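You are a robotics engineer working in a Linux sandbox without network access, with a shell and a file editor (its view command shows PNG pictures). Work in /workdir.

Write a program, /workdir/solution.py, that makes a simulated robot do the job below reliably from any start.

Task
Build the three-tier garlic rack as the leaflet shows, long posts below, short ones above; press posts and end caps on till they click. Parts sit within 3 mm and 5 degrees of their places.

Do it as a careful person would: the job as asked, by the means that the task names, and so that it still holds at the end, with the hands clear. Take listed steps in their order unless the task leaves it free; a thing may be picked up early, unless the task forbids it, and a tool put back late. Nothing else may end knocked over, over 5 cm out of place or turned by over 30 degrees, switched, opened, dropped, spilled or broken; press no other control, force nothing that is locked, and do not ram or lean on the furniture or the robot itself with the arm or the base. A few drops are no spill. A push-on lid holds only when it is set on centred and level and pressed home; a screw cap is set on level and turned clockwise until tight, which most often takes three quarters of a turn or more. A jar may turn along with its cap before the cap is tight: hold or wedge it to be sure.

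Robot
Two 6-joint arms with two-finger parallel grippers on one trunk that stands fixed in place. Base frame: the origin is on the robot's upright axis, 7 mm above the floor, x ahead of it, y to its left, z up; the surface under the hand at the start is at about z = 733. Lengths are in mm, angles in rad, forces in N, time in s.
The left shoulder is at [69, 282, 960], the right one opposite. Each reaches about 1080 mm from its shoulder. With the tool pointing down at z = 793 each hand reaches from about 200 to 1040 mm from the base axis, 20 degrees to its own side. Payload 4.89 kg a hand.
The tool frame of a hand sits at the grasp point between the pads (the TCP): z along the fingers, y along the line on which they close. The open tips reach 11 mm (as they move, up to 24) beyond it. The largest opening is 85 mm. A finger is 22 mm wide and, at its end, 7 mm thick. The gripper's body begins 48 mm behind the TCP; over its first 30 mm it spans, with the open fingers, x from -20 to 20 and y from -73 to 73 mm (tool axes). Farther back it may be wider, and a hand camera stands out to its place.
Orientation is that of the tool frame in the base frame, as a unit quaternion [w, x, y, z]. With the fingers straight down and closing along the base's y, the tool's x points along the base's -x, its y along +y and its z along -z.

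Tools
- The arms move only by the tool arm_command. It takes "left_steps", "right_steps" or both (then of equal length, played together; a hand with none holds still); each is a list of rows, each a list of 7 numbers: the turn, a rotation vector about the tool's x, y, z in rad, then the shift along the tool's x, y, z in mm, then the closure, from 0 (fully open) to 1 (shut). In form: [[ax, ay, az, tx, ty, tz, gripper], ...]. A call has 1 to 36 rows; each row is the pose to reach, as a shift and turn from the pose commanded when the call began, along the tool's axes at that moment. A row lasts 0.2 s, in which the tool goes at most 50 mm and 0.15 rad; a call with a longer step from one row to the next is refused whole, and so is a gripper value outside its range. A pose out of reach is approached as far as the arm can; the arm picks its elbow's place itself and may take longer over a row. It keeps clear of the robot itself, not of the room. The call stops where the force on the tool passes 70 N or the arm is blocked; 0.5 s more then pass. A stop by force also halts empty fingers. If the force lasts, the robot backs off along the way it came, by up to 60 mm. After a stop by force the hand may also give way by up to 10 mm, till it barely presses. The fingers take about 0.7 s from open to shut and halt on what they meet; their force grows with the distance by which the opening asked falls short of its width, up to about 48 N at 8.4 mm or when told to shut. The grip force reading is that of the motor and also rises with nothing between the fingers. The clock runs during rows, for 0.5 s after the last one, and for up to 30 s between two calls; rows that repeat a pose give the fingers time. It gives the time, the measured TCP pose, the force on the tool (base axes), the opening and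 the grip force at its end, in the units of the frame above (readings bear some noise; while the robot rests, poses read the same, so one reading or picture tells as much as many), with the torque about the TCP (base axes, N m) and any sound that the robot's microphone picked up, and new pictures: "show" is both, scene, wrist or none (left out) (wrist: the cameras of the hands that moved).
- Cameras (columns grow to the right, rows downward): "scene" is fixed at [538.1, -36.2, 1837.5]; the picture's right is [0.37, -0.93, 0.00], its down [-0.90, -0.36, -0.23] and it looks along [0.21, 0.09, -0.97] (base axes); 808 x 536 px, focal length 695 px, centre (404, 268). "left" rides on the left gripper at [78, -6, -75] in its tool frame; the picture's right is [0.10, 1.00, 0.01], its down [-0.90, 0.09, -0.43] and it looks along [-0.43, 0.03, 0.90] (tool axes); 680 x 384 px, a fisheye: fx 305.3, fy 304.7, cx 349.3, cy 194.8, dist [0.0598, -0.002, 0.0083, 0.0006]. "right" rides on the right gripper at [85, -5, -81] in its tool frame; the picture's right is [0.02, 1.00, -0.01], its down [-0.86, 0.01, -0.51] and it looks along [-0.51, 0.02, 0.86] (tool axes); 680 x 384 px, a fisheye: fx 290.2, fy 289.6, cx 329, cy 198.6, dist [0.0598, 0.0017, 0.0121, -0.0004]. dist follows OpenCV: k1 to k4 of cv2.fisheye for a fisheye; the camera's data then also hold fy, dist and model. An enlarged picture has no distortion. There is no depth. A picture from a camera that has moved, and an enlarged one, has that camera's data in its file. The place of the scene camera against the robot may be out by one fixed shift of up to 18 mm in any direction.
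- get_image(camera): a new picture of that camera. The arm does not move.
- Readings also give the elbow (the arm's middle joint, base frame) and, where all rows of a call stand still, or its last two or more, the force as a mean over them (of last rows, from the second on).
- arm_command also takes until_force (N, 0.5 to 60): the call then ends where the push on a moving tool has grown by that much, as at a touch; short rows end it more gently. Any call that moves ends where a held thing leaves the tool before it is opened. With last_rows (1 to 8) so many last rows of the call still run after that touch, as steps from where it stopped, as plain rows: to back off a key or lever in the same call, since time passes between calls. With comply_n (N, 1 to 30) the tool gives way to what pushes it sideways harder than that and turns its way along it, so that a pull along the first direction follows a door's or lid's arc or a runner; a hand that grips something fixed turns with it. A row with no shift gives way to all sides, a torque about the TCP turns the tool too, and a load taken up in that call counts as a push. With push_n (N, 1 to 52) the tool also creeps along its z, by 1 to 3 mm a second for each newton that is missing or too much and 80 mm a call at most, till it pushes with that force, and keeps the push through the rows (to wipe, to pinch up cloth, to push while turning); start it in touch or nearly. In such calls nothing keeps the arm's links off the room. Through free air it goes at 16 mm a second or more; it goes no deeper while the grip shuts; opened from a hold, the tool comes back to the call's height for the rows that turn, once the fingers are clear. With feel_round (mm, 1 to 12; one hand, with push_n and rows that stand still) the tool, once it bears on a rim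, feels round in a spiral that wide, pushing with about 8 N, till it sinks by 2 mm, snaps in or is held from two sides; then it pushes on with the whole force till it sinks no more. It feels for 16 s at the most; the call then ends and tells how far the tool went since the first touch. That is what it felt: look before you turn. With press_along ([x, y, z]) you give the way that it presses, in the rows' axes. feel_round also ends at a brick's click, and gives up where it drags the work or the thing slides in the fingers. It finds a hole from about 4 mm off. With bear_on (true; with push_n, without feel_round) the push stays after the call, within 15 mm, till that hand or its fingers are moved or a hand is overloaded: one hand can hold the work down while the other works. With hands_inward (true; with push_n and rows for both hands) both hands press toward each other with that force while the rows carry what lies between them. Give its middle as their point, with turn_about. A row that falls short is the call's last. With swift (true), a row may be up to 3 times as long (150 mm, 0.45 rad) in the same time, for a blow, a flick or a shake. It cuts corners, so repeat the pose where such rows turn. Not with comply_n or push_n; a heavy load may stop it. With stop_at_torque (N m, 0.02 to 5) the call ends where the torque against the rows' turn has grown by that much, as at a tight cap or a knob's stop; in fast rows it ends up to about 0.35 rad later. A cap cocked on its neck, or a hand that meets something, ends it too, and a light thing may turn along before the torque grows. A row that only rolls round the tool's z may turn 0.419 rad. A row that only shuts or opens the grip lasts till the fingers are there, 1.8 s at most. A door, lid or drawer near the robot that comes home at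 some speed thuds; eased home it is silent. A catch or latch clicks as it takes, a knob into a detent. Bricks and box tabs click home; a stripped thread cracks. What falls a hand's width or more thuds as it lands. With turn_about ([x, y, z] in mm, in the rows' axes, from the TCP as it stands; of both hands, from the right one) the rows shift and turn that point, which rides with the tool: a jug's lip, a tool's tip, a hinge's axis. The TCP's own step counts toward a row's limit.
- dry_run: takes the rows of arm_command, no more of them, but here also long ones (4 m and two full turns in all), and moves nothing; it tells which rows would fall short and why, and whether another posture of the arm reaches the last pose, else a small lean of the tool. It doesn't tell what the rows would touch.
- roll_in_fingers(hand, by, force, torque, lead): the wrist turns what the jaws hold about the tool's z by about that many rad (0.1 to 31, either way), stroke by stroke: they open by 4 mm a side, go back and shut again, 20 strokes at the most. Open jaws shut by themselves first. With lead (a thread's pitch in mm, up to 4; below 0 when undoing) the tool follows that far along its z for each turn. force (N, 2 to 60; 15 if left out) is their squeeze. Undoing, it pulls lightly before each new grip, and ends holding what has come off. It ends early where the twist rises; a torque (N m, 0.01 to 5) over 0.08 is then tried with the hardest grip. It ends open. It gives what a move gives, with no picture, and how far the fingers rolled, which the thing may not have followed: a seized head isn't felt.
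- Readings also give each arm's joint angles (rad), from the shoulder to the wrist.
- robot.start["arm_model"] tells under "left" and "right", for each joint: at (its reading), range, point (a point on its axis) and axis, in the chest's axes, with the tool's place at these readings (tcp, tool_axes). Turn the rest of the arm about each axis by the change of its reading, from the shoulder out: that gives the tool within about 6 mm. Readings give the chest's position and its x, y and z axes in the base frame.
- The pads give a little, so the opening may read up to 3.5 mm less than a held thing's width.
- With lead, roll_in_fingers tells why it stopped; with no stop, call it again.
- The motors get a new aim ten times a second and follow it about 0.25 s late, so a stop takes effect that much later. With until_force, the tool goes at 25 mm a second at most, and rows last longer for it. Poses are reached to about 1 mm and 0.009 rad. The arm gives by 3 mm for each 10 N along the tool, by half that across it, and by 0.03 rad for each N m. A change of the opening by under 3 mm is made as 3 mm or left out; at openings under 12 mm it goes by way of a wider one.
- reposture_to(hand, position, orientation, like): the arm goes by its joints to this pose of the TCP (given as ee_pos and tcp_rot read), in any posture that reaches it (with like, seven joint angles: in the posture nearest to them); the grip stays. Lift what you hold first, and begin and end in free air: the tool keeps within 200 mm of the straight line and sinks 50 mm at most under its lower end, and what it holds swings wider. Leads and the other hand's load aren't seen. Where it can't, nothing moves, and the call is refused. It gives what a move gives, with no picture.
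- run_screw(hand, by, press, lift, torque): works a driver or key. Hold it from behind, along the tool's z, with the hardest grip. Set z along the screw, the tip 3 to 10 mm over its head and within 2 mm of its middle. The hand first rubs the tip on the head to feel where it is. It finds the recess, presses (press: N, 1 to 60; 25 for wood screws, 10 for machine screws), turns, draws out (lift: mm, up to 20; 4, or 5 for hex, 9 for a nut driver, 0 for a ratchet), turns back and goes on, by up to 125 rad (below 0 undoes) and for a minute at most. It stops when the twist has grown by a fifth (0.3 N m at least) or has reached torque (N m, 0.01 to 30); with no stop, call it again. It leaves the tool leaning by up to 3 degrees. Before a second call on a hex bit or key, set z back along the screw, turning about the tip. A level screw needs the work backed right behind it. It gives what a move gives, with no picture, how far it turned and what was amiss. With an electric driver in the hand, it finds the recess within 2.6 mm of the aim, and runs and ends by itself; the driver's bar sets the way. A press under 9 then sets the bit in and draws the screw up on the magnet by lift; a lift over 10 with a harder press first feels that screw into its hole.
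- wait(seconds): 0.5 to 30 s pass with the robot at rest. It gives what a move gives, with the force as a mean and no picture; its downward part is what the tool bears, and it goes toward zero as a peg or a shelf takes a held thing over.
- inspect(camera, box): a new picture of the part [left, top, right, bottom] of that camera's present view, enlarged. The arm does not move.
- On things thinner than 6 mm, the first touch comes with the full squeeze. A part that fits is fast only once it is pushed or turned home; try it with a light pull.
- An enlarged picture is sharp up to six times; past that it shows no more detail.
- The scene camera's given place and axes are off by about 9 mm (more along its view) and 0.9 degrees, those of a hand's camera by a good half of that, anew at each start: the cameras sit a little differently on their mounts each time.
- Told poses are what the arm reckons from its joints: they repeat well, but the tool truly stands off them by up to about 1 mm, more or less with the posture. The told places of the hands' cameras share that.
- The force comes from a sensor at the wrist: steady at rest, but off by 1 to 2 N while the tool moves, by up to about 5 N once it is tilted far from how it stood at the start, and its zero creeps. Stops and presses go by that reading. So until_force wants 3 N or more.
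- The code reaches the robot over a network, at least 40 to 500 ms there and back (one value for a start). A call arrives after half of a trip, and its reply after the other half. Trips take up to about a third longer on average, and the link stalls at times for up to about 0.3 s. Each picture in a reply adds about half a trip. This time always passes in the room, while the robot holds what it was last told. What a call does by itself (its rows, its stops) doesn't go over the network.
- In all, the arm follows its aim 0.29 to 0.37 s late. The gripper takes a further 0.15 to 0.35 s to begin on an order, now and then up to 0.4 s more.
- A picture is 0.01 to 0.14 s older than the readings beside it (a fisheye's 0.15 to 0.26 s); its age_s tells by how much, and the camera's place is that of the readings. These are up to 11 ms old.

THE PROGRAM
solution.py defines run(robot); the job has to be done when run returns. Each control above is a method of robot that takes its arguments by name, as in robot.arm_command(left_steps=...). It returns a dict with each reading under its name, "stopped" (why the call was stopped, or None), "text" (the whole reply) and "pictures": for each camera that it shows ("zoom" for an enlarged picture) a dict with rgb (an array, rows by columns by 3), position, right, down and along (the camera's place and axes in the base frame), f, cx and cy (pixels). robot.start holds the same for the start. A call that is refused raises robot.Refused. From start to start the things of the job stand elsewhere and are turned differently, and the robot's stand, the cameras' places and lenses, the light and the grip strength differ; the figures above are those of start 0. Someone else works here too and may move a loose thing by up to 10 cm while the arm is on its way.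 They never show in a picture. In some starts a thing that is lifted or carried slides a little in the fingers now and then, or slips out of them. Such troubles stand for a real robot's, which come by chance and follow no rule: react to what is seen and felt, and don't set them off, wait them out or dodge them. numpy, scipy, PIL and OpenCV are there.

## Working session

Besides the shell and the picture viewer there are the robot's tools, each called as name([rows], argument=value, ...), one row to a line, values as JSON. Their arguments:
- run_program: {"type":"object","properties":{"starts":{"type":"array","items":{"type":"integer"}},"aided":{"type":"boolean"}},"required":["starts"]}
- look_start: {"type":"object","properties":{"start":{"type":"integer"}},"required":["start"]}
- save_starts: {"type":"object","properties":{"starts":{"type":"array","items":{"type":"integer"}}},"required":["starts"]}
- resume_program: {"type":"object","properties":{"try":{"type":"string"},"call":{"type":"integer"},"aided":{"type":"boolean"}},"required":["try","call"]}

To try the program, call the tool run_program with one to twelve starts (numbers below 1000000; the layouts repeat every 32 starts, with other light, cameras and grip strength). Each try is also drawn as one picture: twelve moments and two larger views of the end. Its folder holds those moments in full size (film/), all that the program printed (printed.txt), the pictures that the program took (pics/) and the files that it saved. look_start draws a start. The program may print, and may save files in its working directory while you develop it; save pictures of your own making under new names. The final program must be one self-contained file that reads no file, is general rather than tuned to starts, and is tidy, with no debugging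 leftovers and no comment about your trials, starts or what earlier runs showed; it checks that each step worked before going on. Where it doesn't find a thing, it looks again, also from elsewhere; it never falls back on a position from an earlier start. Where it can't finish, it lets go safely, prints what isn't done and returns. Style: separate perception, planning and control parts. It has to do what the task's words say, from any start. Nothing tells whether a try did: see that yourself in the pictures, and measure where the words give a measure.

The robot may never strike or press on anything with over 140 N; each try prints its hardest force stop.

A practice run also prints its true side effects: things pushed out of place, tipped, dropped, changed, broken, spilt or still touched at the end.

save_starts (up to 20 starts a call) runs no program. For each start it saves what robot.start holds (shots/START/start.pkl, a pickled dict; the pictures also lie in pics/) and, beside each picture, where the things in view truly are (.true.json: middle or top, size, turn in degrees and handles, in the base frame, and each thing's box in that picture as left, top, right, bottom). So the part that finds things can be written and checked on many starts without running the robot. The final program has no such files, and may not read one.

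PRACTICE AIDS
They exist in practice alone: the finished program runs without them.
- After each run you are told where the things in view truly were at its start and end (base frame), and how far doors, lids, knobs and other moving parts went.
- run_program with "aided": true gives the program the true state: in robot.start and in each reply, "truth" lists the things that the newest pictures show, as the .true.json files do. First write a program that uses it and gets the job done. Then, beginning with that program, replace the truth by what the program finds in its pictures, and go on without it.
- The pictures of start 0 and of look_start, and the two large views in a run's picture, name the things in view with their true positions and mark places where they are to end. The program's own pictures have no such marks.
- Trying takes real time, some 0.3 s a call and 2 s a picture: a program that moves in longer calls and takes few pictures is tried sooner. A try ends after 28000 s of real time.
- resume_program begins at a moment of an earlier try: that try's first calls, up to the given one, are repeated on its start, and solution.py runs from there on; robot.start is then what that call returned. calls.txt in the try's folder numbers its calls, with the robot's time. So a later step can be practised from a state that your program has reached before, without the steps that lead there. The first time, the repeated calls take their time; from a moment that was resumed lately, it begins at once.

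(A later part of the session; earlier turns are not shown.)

View /workdir/dev/m0.jpg

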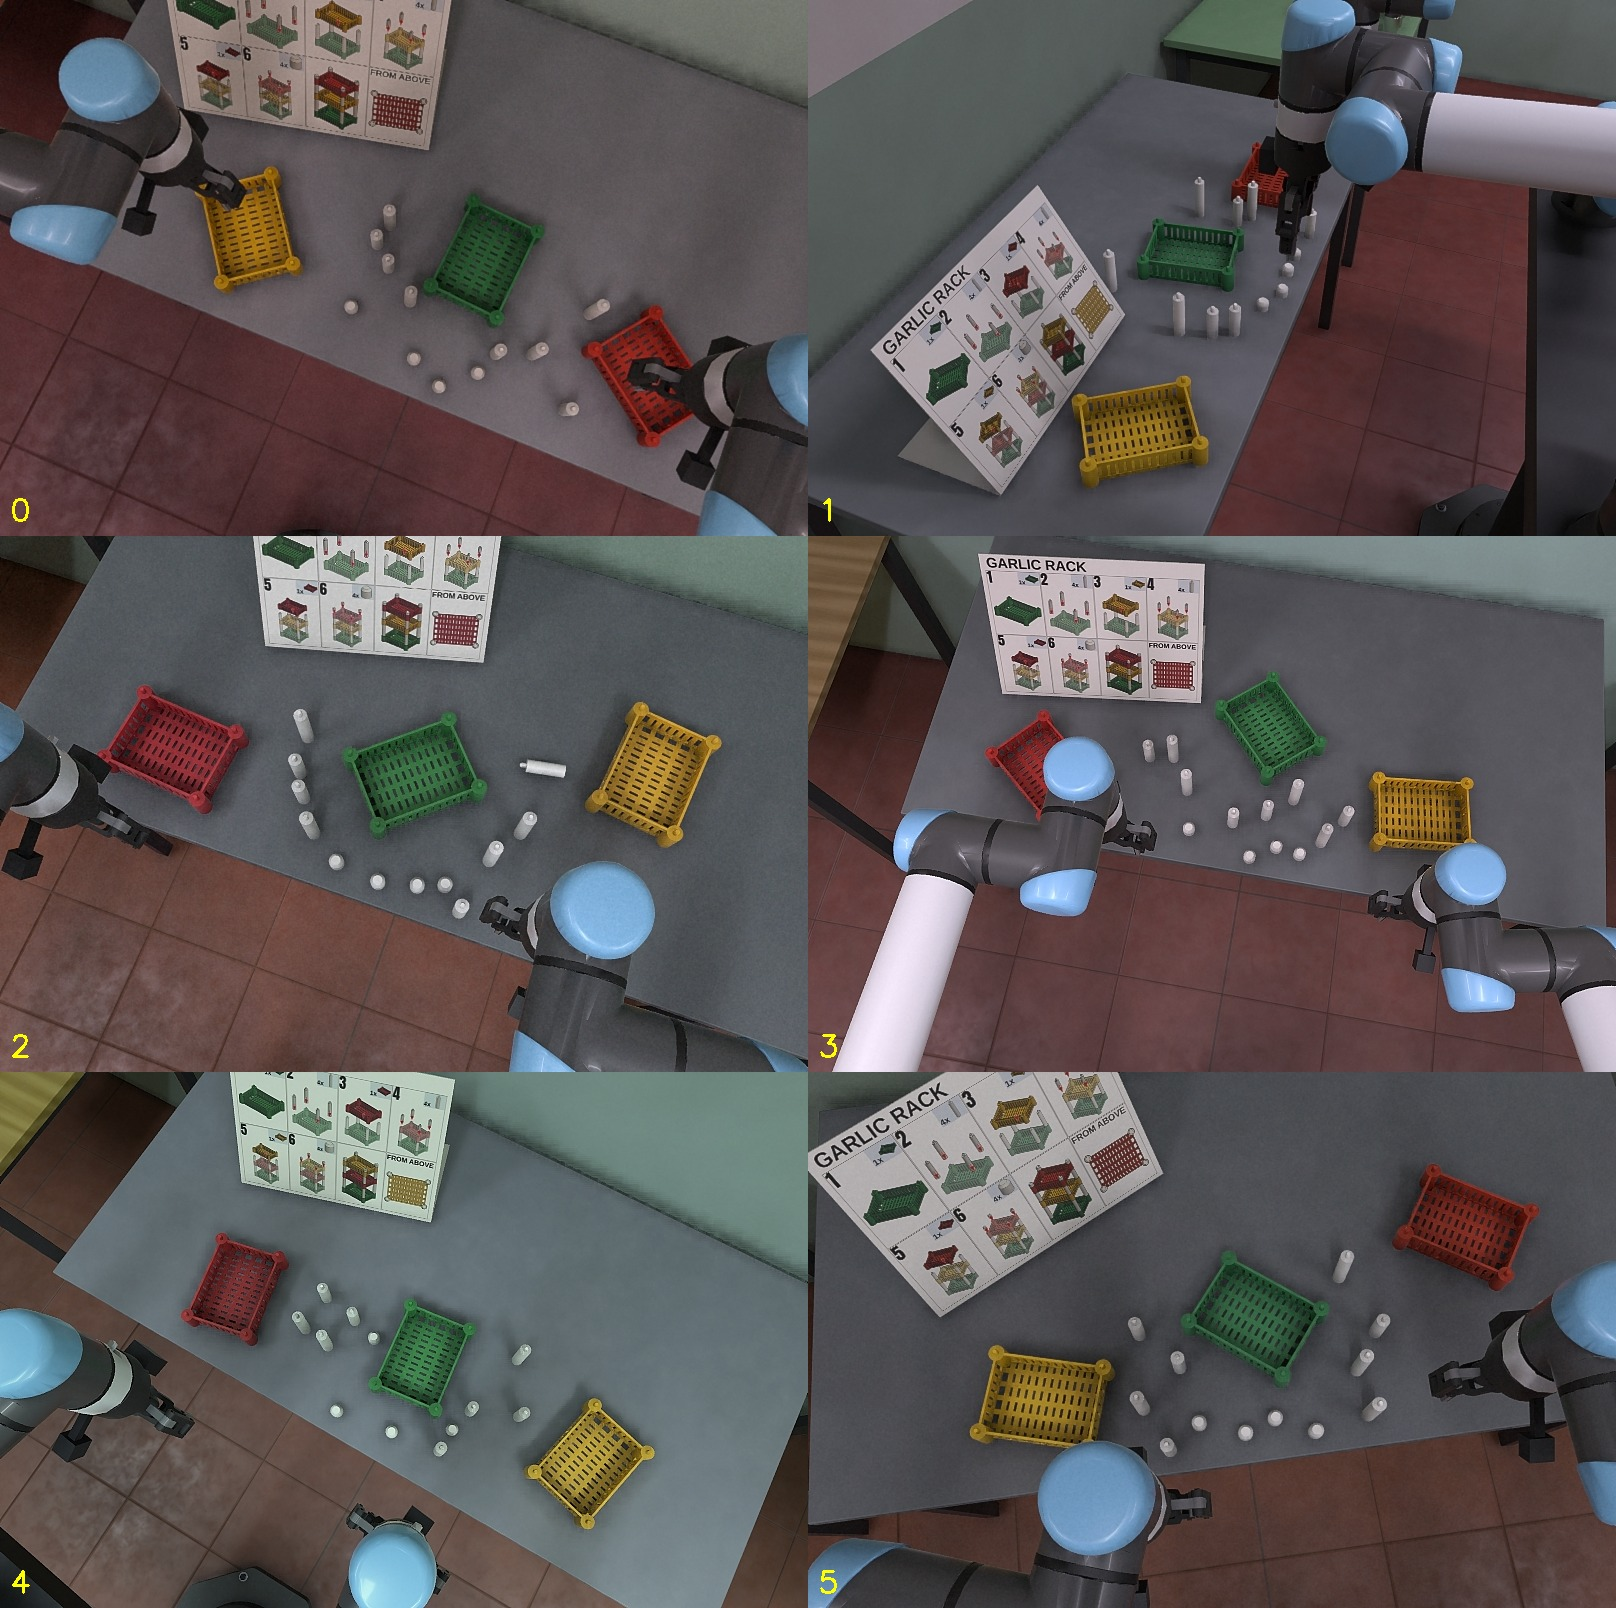

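View /workdir/dev/m6.jpg

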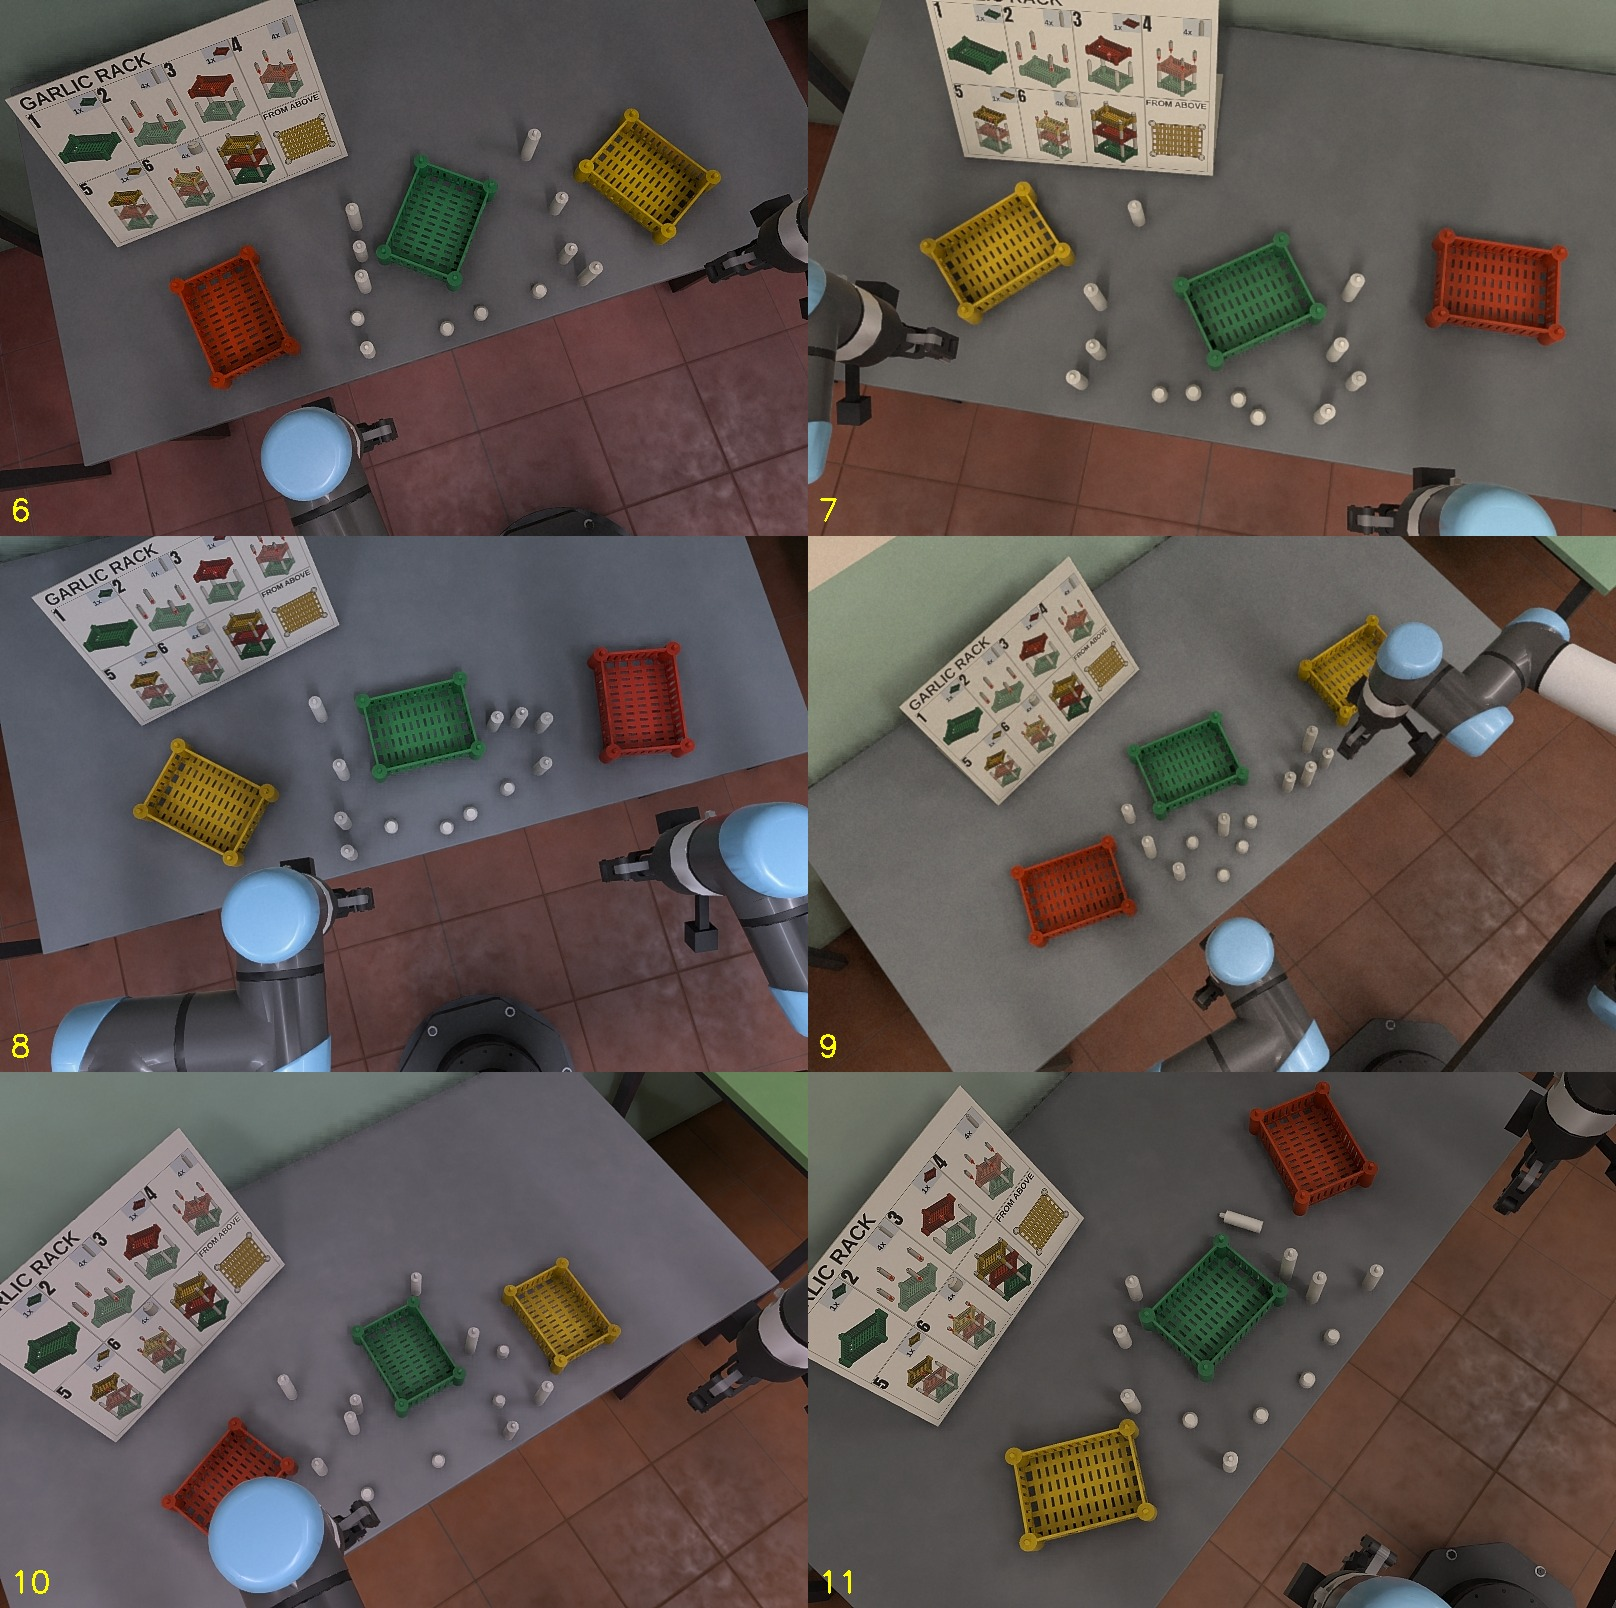

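View /workdir/dev/m12.jpg

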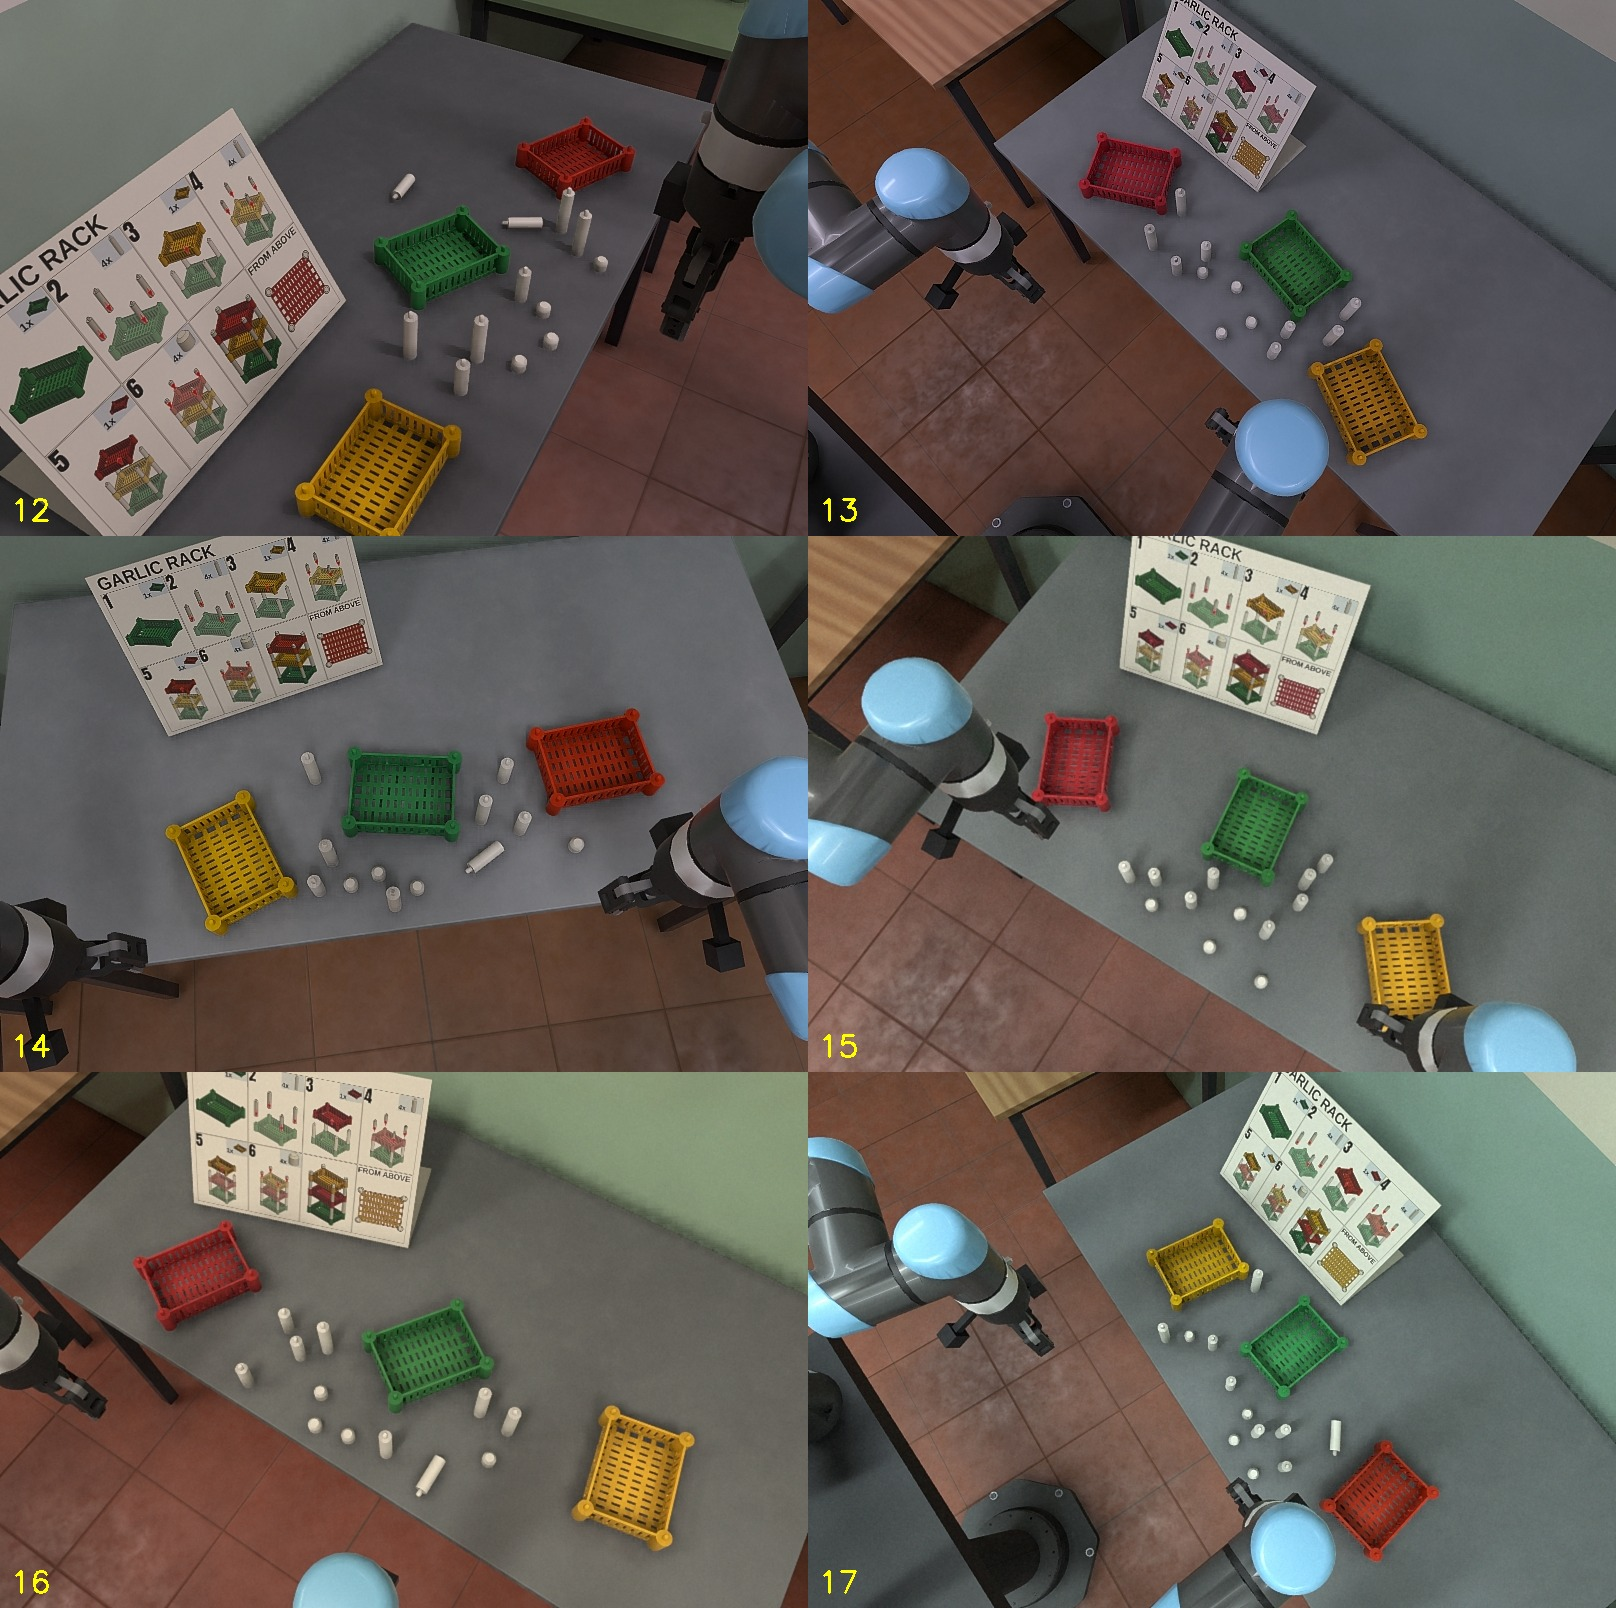

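View /workdir/dev/m18.jpg

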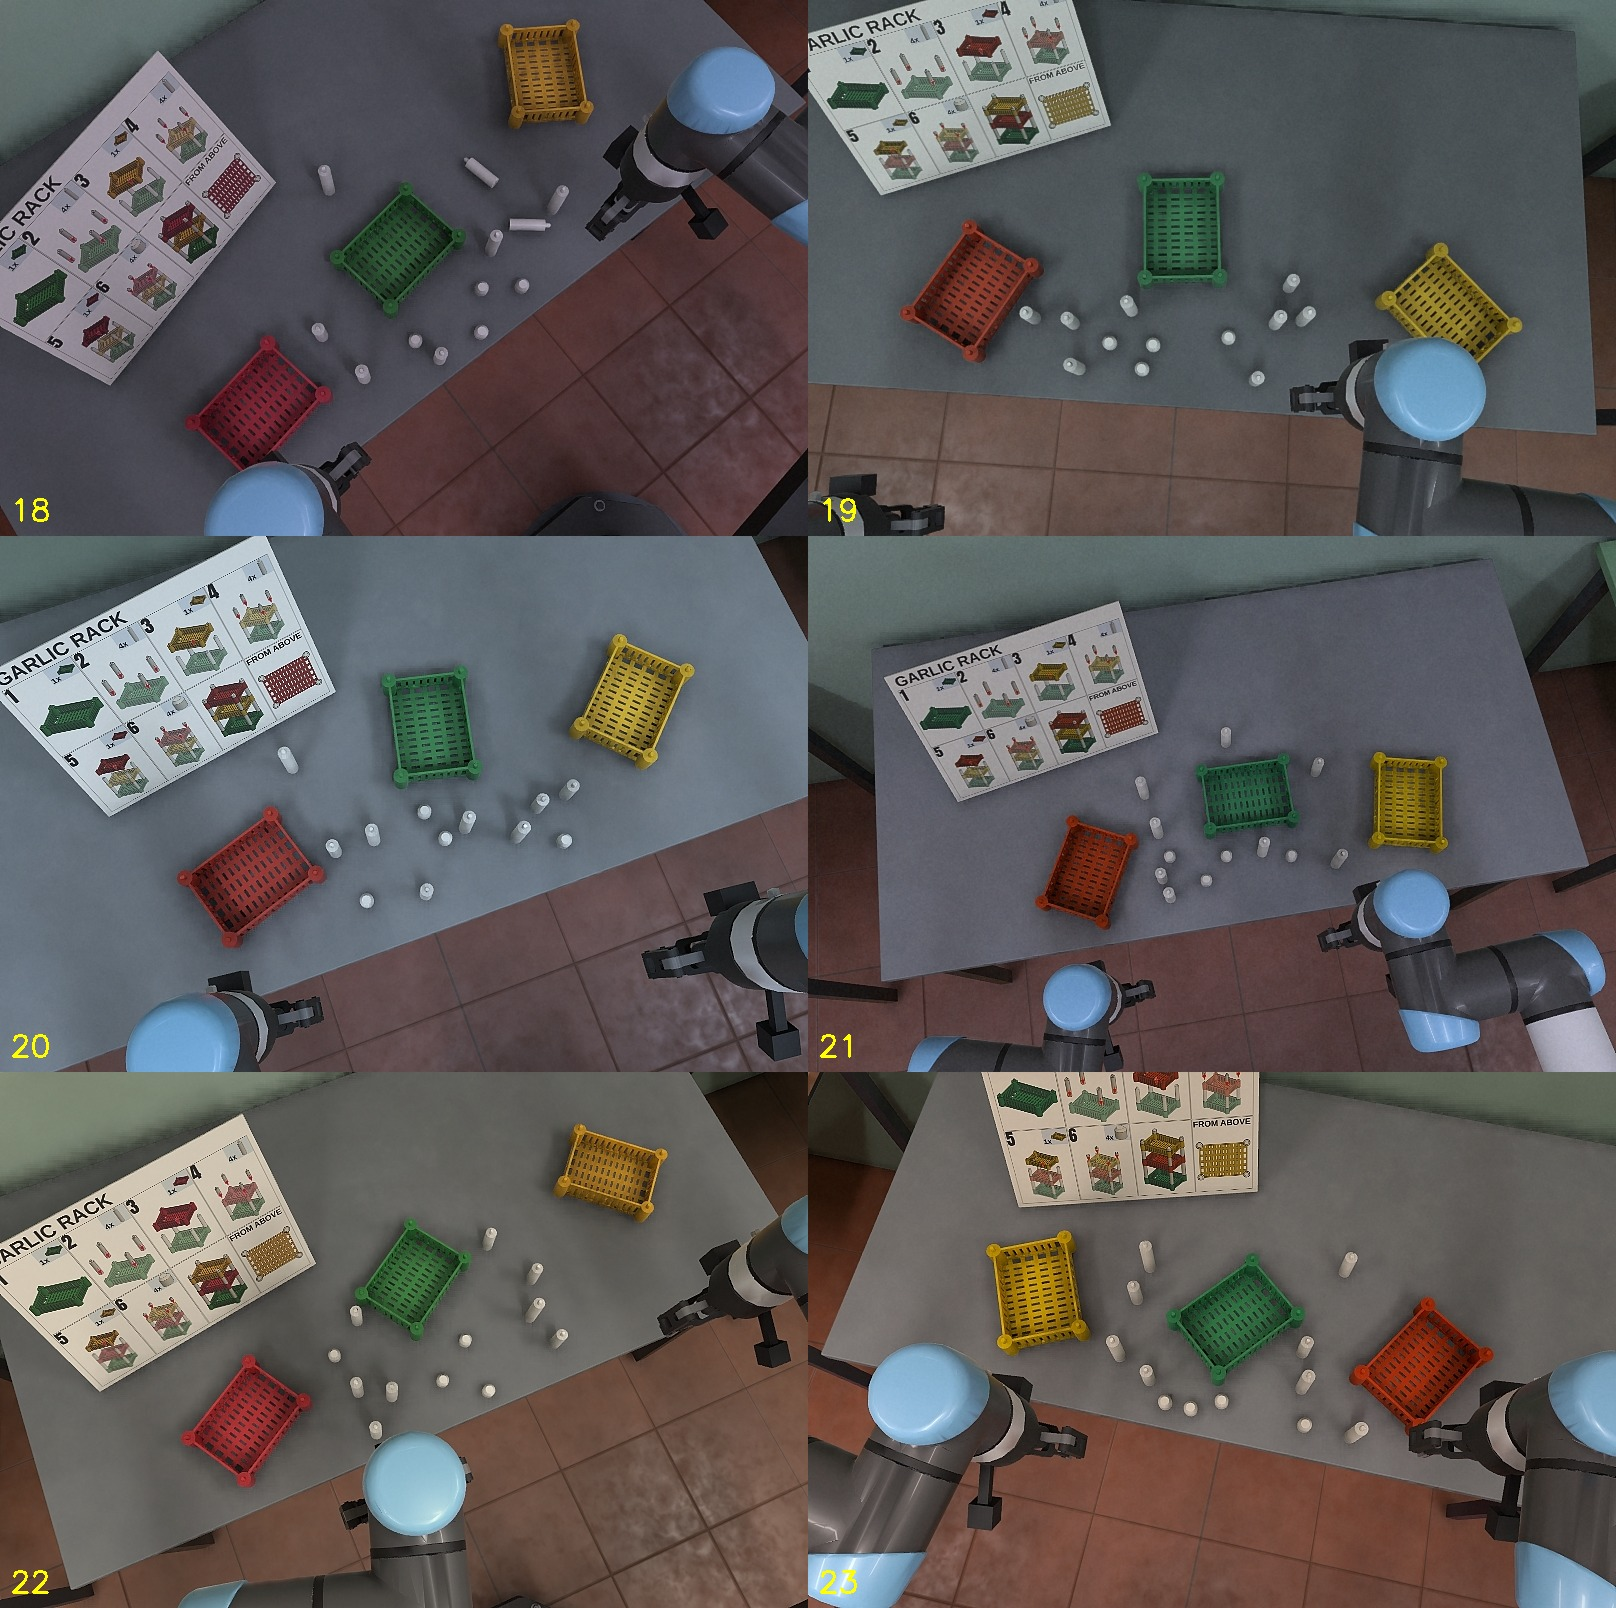

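View /workdir/dev/m24.jpg

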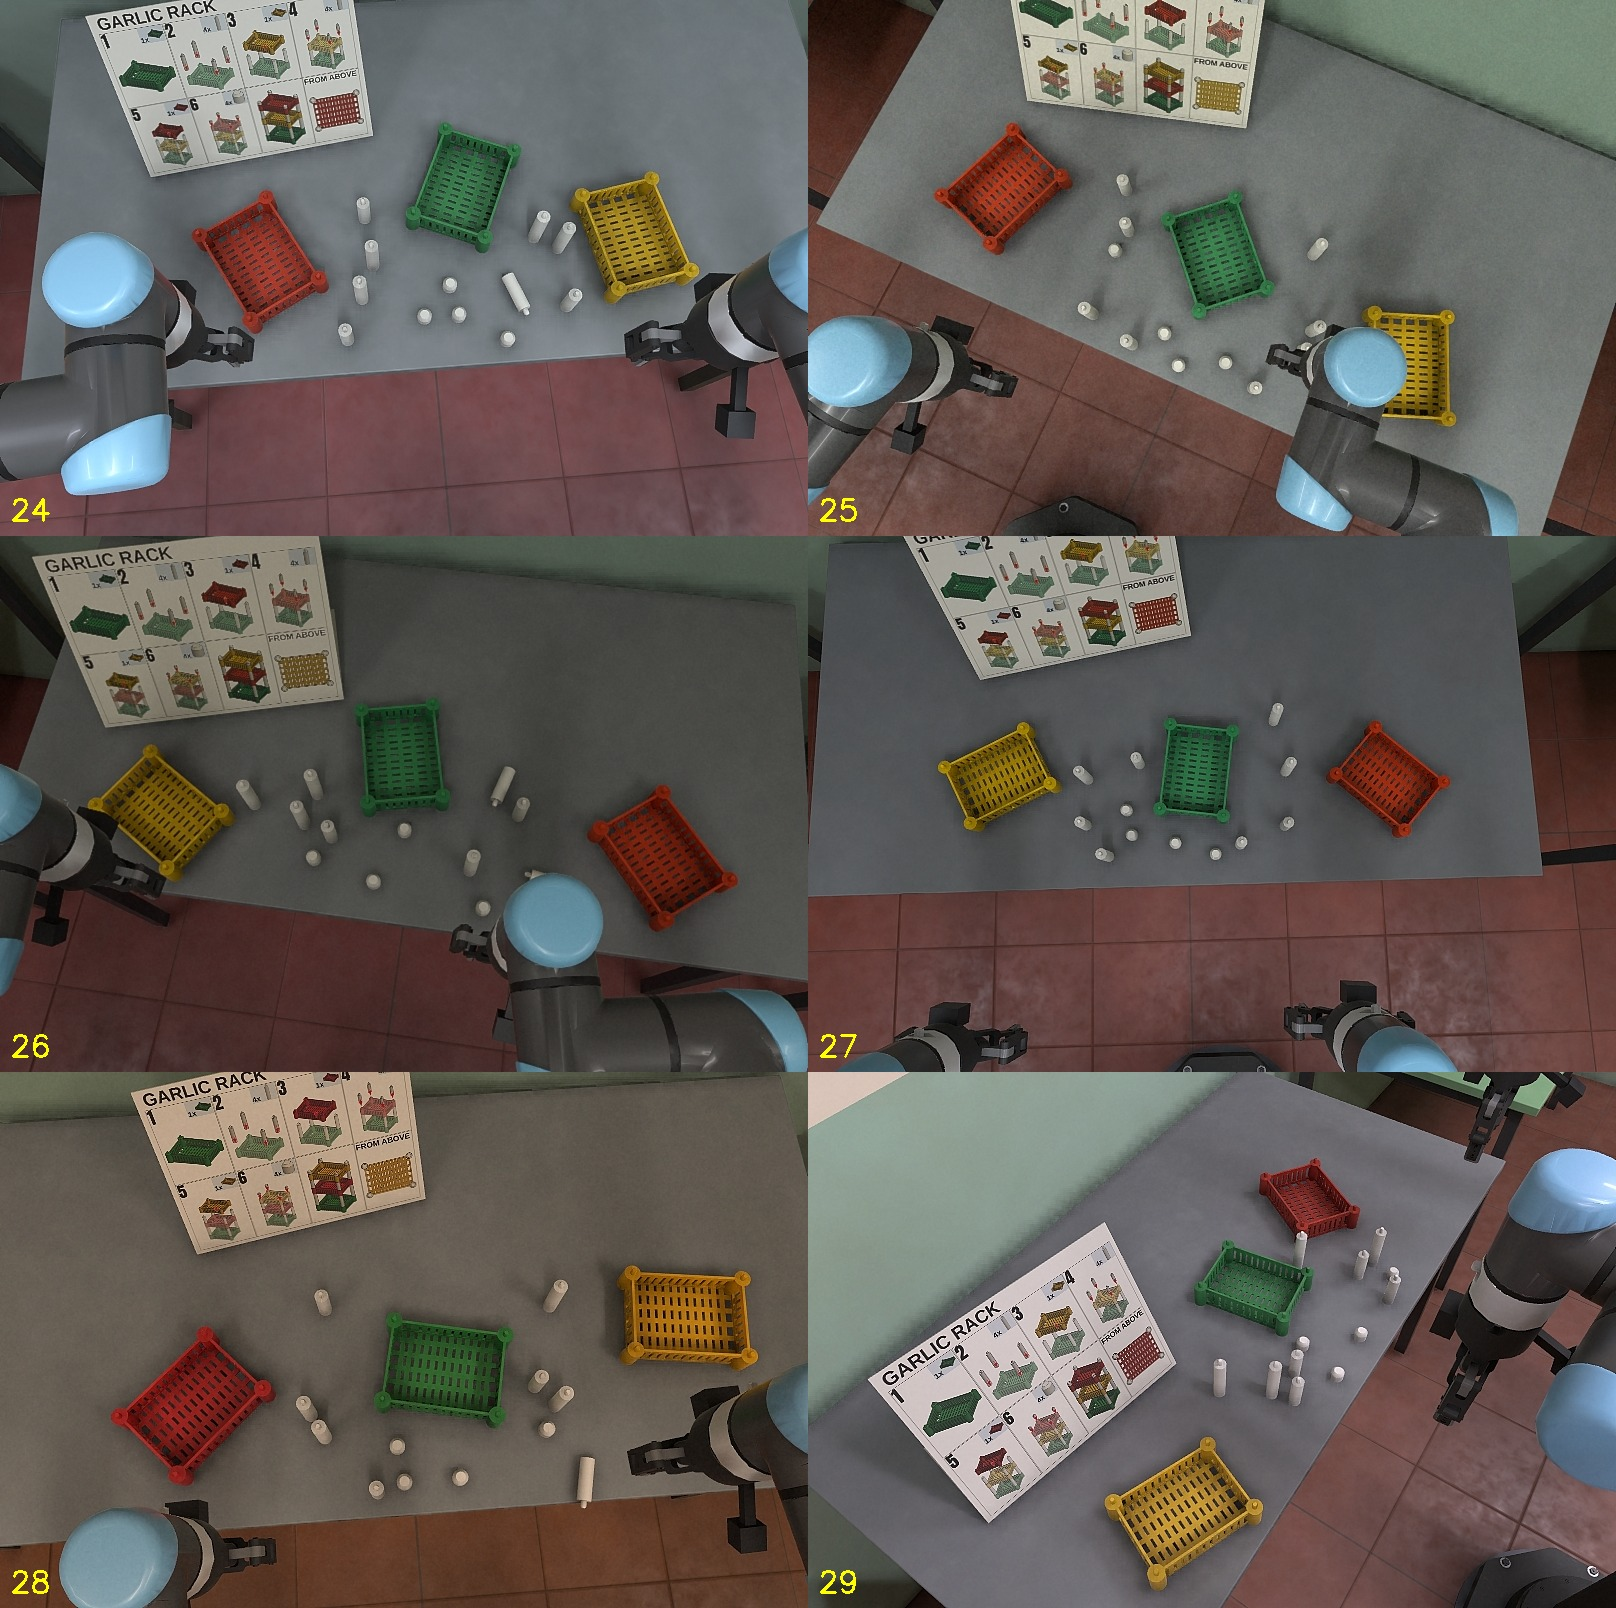

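```bash
cd /workdir; cat > dev/base.py <<'E'
import numpy as np, cv2, pickle, time
from scipy.spatial.transform import Rotation as Rot

def q2R(q): return Rot.from_quat([q[1],q[2],q[3],q[0]]).as_matrix()
DOWN=np.diag([-1.,1.,-1.])
def Rz(a): return Rot.from_rotvec([0,0,a]).as_matrix()
def Ry(a): return Rot.from_rotvec([0,a,0]).as_matrix()
def Rx(a): return Rot.from_rotvec([a,0,0]).as_matrix()
class Arm:
    def __init__(s,robot,side):
        s.r=robot; s.side=side; s.upd(robot.start); s.p=s.mp.copy(); s.R=s.mR.copy(); s.g=0. if s.w>80 else 1.
    def upd(s,o):
        s.o=o; s.mp=np.array(o[s.side+'_ee_pos']); s.mR=q2R(o[s.side+'_tcp_rot']); s.w=o[s.side+'_grip_width']; s.F=np.array(o[s.side+'_force'])
    def move(s,p=None,R=None,g=None,step=45,hold=0,**kw):
        p=s.p if p is None else np.array(p,float); R=s.R if R is None else R
        if g is not None: s.g=g
        rv=Rot.from_matrix(s.R.T@R).as_rotvec(); t=s.R.T@(p-s.p)
        n=int(max(1,np.ceil(np.linalg.norm(t)/step),np.ceil(np.linalg.norm(rv)/.14)))
        rows=[[*map(float,rv*k/n),*map(float,t*k/n),s.g] for k in range(1,n+1)]
        rows+=[rows[-1]]*hold
        o=s.r.arm_command(**{s.side+'_steps':rows},**kw)
        s.upd(o); s.p=p; s.R=R
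        print(s.side,'t',o['time_s'],'cmd',p.round(1),'err',(s.mp-p).round(2),Rot.from_matrix(s.mR@R.T).as_rotvec().round(4),'F',s.F,'w',s.w,o['stopped'])
        return o
E
cat dev/base.py > solution.py; cat >> solution.py <<'E'
def run(robot):
    print(robot.start['truth'])
    print([m for m in dir(robot) if not m.startswith('_')])
    o=robot.inspect(camera='scene',box=[0,100,350,536]); print(o['text'], {k:v for k,v in o['pictures']['zoom'].items() if k!='rgb'},o['pictures']['zoom']['rgb'].shape)
    o=robot.inspect(camera='scene',box=[365,195,520,315])
    o=robot.inspect(camera='scene',box=[490,180,625,280])
    R=Arm(robot,'right'); L=Arm(robot,'left')
    T=robot.start['truth']
    T=T['things'] if isinstance(T,dict) else T
    ly=[t for t in T if t['tilt']>45]
    c=np.array(ly[0]['centre'])
    o=R.move([c[0],c[1],c[2]+200],DOWN,show='both'); print(o['text']); print(o.keys())
    o=robot.inspect(camera='right',box=[240,60,440,260]); print(o['text'], {k:v for k,v in o['pictures']['zoom'].items() if k!='rgb'},o['pictures']['zoom']['rgb'].shape)
    o=R.move([c[0],c[1],c[2]+120],DOWN,show='wrist')
    o=robot.get_image(camera='right'); print(o['text'],o.keys())
    g=np.array([t for t in T if t['name']=='green basket'][0]['centre'])
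    o=R.move([g[0],g[1],g[2]+120],DOWN,show='wrist')
    o=robot.inspect(camera='right',box=[180,30,500,300])
    o=R.move([g[0],g[1]-60,g[2]+70],DOWN,show='wrist')
    o=robot.inspect(camera='right',box=[180,30,500,300])
    for gg in (.2,.4,.5,.6,.7,.8,.9,1):
        R.move(g=gg,hold=3,show='wrist' if gg in (.6,1) else 'none')
E
```

```text
(no output)
```

run_program(starts=[12], aided=true)

```text
start 12: the program ran to its end; ended at 28 s after 19 calls; force stops 0; side effects: none; picture: runs/003_start12/film.png
truly, at the start (base frame, mm): green basket middle [911.0, -4.0, 763.0], turned -114.0 degrees; yellow basket middle [765.0, 353.0, 763.0], turned -84.0 degrees; red basket middle [856.0, -365.0, 763.0], turned -112.0 degrees; long post middle [747.0, -155.0, 783.0], turned 32.0 degrees; long post middle [846.0, 175.0, 783.0], turned -45.0 degrees; long post middle [793.0, -190.0, 783.0], turned 49.0 degrees; long post middle [766.0, 125.0, 783.0], turned -23.0 degrees; short post middle [756.0, 186.0, 771.0], turned 14.0 degrees; short post middle [772.0, -12.0, 771.0], turned 4.0 degrees; short post middle [851.0, -159.0, 747.0], turned 126.0 degrees; short post middle [1067.0, -119.0, 747.0], turned -171.0 degrees; end cap middle [711.0, 106.0, 748.0], turned -73.0 degrees; end cap middle [694.0, 44.0, 748.0], turned -6.0 degrees; end cap middle [730.0, -4.0, 748.0], turned 7.0 degrees; end cap middle [702.0, -144.0, 748.0], turned 18.0 degrees
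truly, at the end (base frame, mm): green basket middle [911.0, -4.0, 763.0], turned -114.0 degrees; yellow basket middle [765.0, 353.0, 763.0], turned -84.0 degrees; red basket middle [856.0, -365.0, 763.0], turned -112.0 degrees; long post middle [747.0, -155.0, 783.0], turned 32.0 degrees; long post middle [846.0, 175.0, 783.0], turned -45.0 degrees; long post middle [793.0, -190.0, 783.0], turned 49.0 degrees; long post middle [766.0, 125.0, 783.0], turned -23.0 degrees; short post middle [756.0, 186.0, 771.0], turned 14.0 degrees; short post middle [772.0, -12.0, 771.0], turned 4.0 degrees; short post middle [851.0, -159.0, 747.0], turned 126.0 degrees; short post middle [1067.0, -119.0, 747.0], turned -171.0 degrees; end cap middle [711.0, 106.0, 748.0], turned -73.0 degrees; end cap middle [694.0, 44.0, 748.0], turned -6.0 degrees; end cap middle [730.0, -4.0, 748.0], turned 7.0 degrees; end cap middle [702.0, -144.0, 748.0], turned 18.0 degrees
1385.0]
right_ee_pos: [850.7, -157.4, 947.5]
right_tcp_rot: [-0.001, 0.001, 1.0, -0.001]
right_force: [-0.1, 0.2, -0.1]
right_ft_torque: [-0.04, -0.03, 0.02]
right_grip_width: 85.1
right_grasp_force: 0.1
right_joint angles: [0.159, 0.899, 0.0, 0.763, 1.658, 1.573, 0.161]
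right_elbow: [387.2, -360.0, 1224.9]
right joints allow a turn about the tool's z of: [2.793, -3.142]
chest position: [-0.1, -0.2, 960.1]
chest axes: [[1.0, 0.0001, 0.0001], [-0.0001, 1.0, 0.0], [-0.0001, 0.0, 1.0]]
dict_keys(['stopped', 'text', 'time_s', 'left_ee_pos', 'left_tcp_rot', 'left_force', 'left_ft_torque', 'left_grip_width', 'left_grasp_force', 'left_joint angles', 'left_elbow', 'right_ee_pos', 'right_tcp_rot', 'right_force', 'right_ft_torque', 'right_grip_width', 'right_grasp_force', 'right_joint angles', 'right_elbow', "right joints allow a turn about the tool's z of", 'chest position', 'chest axes', 'truth', 'pictures'])
3.12 times; it has an f, cx and cy of its own {'position': array([ 777.7, -155.1, 1023.9]), 'right': array([-0.0197,  0.9998,  0.0088]), 'down': array([0.8771, 0.0132, 0.4802]), 'along': array([ 0.48  ,  0.0172, -0.8771]), 'f': 944.8, 'cx': 348.1, 'cy': 457.9, 'age_s': 0.166} (680, 680, 3)
right t 5.7 cmd [ 851. -159.  867.] err [-0.3  0.3  0.8] [ 0.     0.    -0.002] F [ 0.1 -0.1  0.5] w 85.1 None
taken dict_keys(['stopped', 'text', 'taken', 'truth', 'pictures'])
right t 8.0 cmd [911.  -4. 883.] err [-18.6 -44.6  -4.5] [ 0.    -0.002 -0.002] F [-0.1  0.  -0.6] w 85.1 None
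right t 9.9 cmd [911. -64. 833.] err [-18.4 -44.4  -4.4] [ 0.002  0.    -0.002] F [ 0.4  0.  -0.3] w 85.1 None
right t 12.8 cmd [911. -64. 833.] err [-18.3 -44.6  -4.7] [ 0.     0.    -0.002] F [-0.1  0.2 -0.1] w 68.3 None
right t 15.1 cmd [911. -64. 833.] err [-18.3 -44.6  -4.7] [ 0.     0.    -0.002] F [-0.2 -0.1 -0.1] w 51.2 None
right t 17.2 cmd [911. -64. 833.] err [-18.3 -44.6  -4.7] [ 0.     0.    -0.002] F [-0.2  0.1  0. ] w 42.2 None
right t 19.3 cmd [911. -64. 833.] err [-18.3 -44.6  -4.7] [ 0.     0.    -0.002] F [-0.2  0.   0.1] w 34.3 None
right t 21.6 cmd [911. -64. 833.] err [-18.3 -44.6  -4.7] [ 0.     0.    -0.002] F [-0.1 -0.1 -0.1] w 25.1 None
right t 23.6 cmd [911. -64. 833.] err [-18.3 -44.6  -4.7] [ 0.     0.    -0.002] F [-0.1 -0.1 -0.1] w 17.2 None
right t 25.9 cmd [911. -64. 833.] err [-18.3 -44.6  -4.7] [ 0.     0.    -0.002] F [-0.2  0.  -0.1] w 8.2 None
right t 28.0 cmd [911. -64. 833.] err [-18.3 -44.6  -4.7] [ 0.     0.    -0.002] F [-0.1  0.1 -0.2] w 0.0 None
```

```bash
cd /workdir/runs/003_start12; ls . pics film; cat calls.txt | cut -c1-300; cut -c1-400 printed.txt | head -20; python3 -c "
import cv2,glob,numpy as np
for f in sorted(glob.glob('pics/*.png')+glob.glob('pics/*.jpg')): print(f,cv2.imread(f).shape)"
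```

```text
.:
calls.txt
film
film.png
pics
printed.txt
solution.py

film:
00_0s.png
01_4s.png
02_4s.png
03_10s.png
04_10s.png
05_15s.png
06_15s.png
07_22s.png
08_22s.png
09_28s.png
10_28s.png
11_28s.png

pics:
000_left.json
000_left.png
000_right.json
000_right.png
000_scene.json
000_scene.png
001_zoom.json
001_zoom.png
002_zoom.json
002_zoom.png
003_zoom.json
003_zoom.png
004_right.json
004_right.png
004_scene.json
004_scene.png
005_zoom.json
005_zoom.png
006_right.json
006_right.png
007_right.json
007_right.png
008_right.json
008_right.png
009_zoom.json
009_zoom.png
010_right.json
010_right.png
012_zoom.json
012_zoom.png
017_right.json
017_right.png
022_right.json
022_right.png
1 0.2 s inspect
2 0.6 s inspect
3 1.0 s inspect
4 3.6 s arm_command
5 4.2 s inspect
6 5.7 s arm_command
7 6.1 s get_image
8 8.0 s arm_command
9 8.4 s inspect
10 9.9 s arm_command
11 10.3 s inspect
12 12.8 s arm_command
13 15.1 s arm_command
14 17.2 s arm_command
15 19.3 s arm_command
16 21.6 s arm_command
17 23.6 s arm_command
18 25.9 s arm_command
19 28.0 s arm_command
[{'name': 'green basket', 'centre': [911.0, -4.0, 763.0], 'size': [175.0, 133.0, 48.0], 'yaw': -114.0, 'tilt': 0, 'foot_top_z': [738.0, 787.0]}, {'name': 'yellow basket', 'centre': [765.0, 353.0, 763.0], 'size': [175.0, 133.0, 48.0], 'yaw': -84.0, 'tilt': 0, 'foot_top_z': [738.0, 787.0]}, {'name': 'red basket', 'centre': [856.0, -365.0, 763.0], 'size': [175.0, 133.0, 48.0], 'yaw': -112.0, 'tilt': 
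['Refused', 'start']
1.23 times; it has an f, cx and cy of its own {'position': array([ 464.4,  710. , 1545.4]), 'right': array([-0.8153, -0.579 ,  0.    ]), 'down': array([-0.406 ,  0.5718, -0.7129]), 'along': array([ 0.4127, -0.5812, -0.7013]), 'f': 905.2, 'cx': 496.7, 'cy': 206.5, 'age_s': 0.05} (536, 808, 3)
right t 3.6 cmd [ 851. -159.  947.] err [-0.3  1.6  0.5] [-0.002  0.002 -0.002] F [-0.1  0.2 -0.1] w 85.1 None
time_s: 3.6
left_ee_pos: [527.6, 189.4, 1064.6]
left_tcp_rot: [0.0, 0.001, 1.0, 0.0]
left_force: [0.5, 0.6, 0.0]
left_ft_torque: [-0.09, 0.07, 0.0]
left_grip_width: 85.1
left_grasp_force: 0.2
left_joint angles: [0.199, 0.047, 0.0, 1.724, 1.772, 1.571, 0.197]
left_elbow: [77.9, 409.0, 1385.0]
right_ee_pos: [850.7, -157.4, 947.5]
right_tcp_rot: [-0.001, 0.001, 1.0, -0.001]
right_force: [-0.1, 0.2, -0.1]
right_ft_torque: [-0.04, -0.03, 0.02]
right_grip_width: 85.1
right_grasp_force: 0.1
right_joint angles: [0.159, 0.899, 0.0, 0.763, 1.658, 1.573, 0.161]
pics/000_left.png (384, 680, 3)
pics/000_right.png (384, 680, 3)
pics/000_scene.png (536, 808, 3)
pics/001_zoom.png (536, 808, 3)
pics/002_zoom.png (536, 808, 3)
pics/003_zoom.png (536, 808, 3)
pics/004_right.png (384, 680, 3)
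pics/004_scene.png (536, 808, 3)
pics/005_zoom.png (680, 680, 3)
pics/006_right.png (384, 680, 3)
pics/007_right.png (384, 680, 3)
pics/008_right.png (384, 680, 3)
pics/009_zoom.png (680, 680, 3)
pics/010_right.png (384, 680, 3)
pics/012_zoom.png (680, 680, 3)
pics/017_right.png (384, 680, 3)
pics/022_right.png (384, 680, 3)
```

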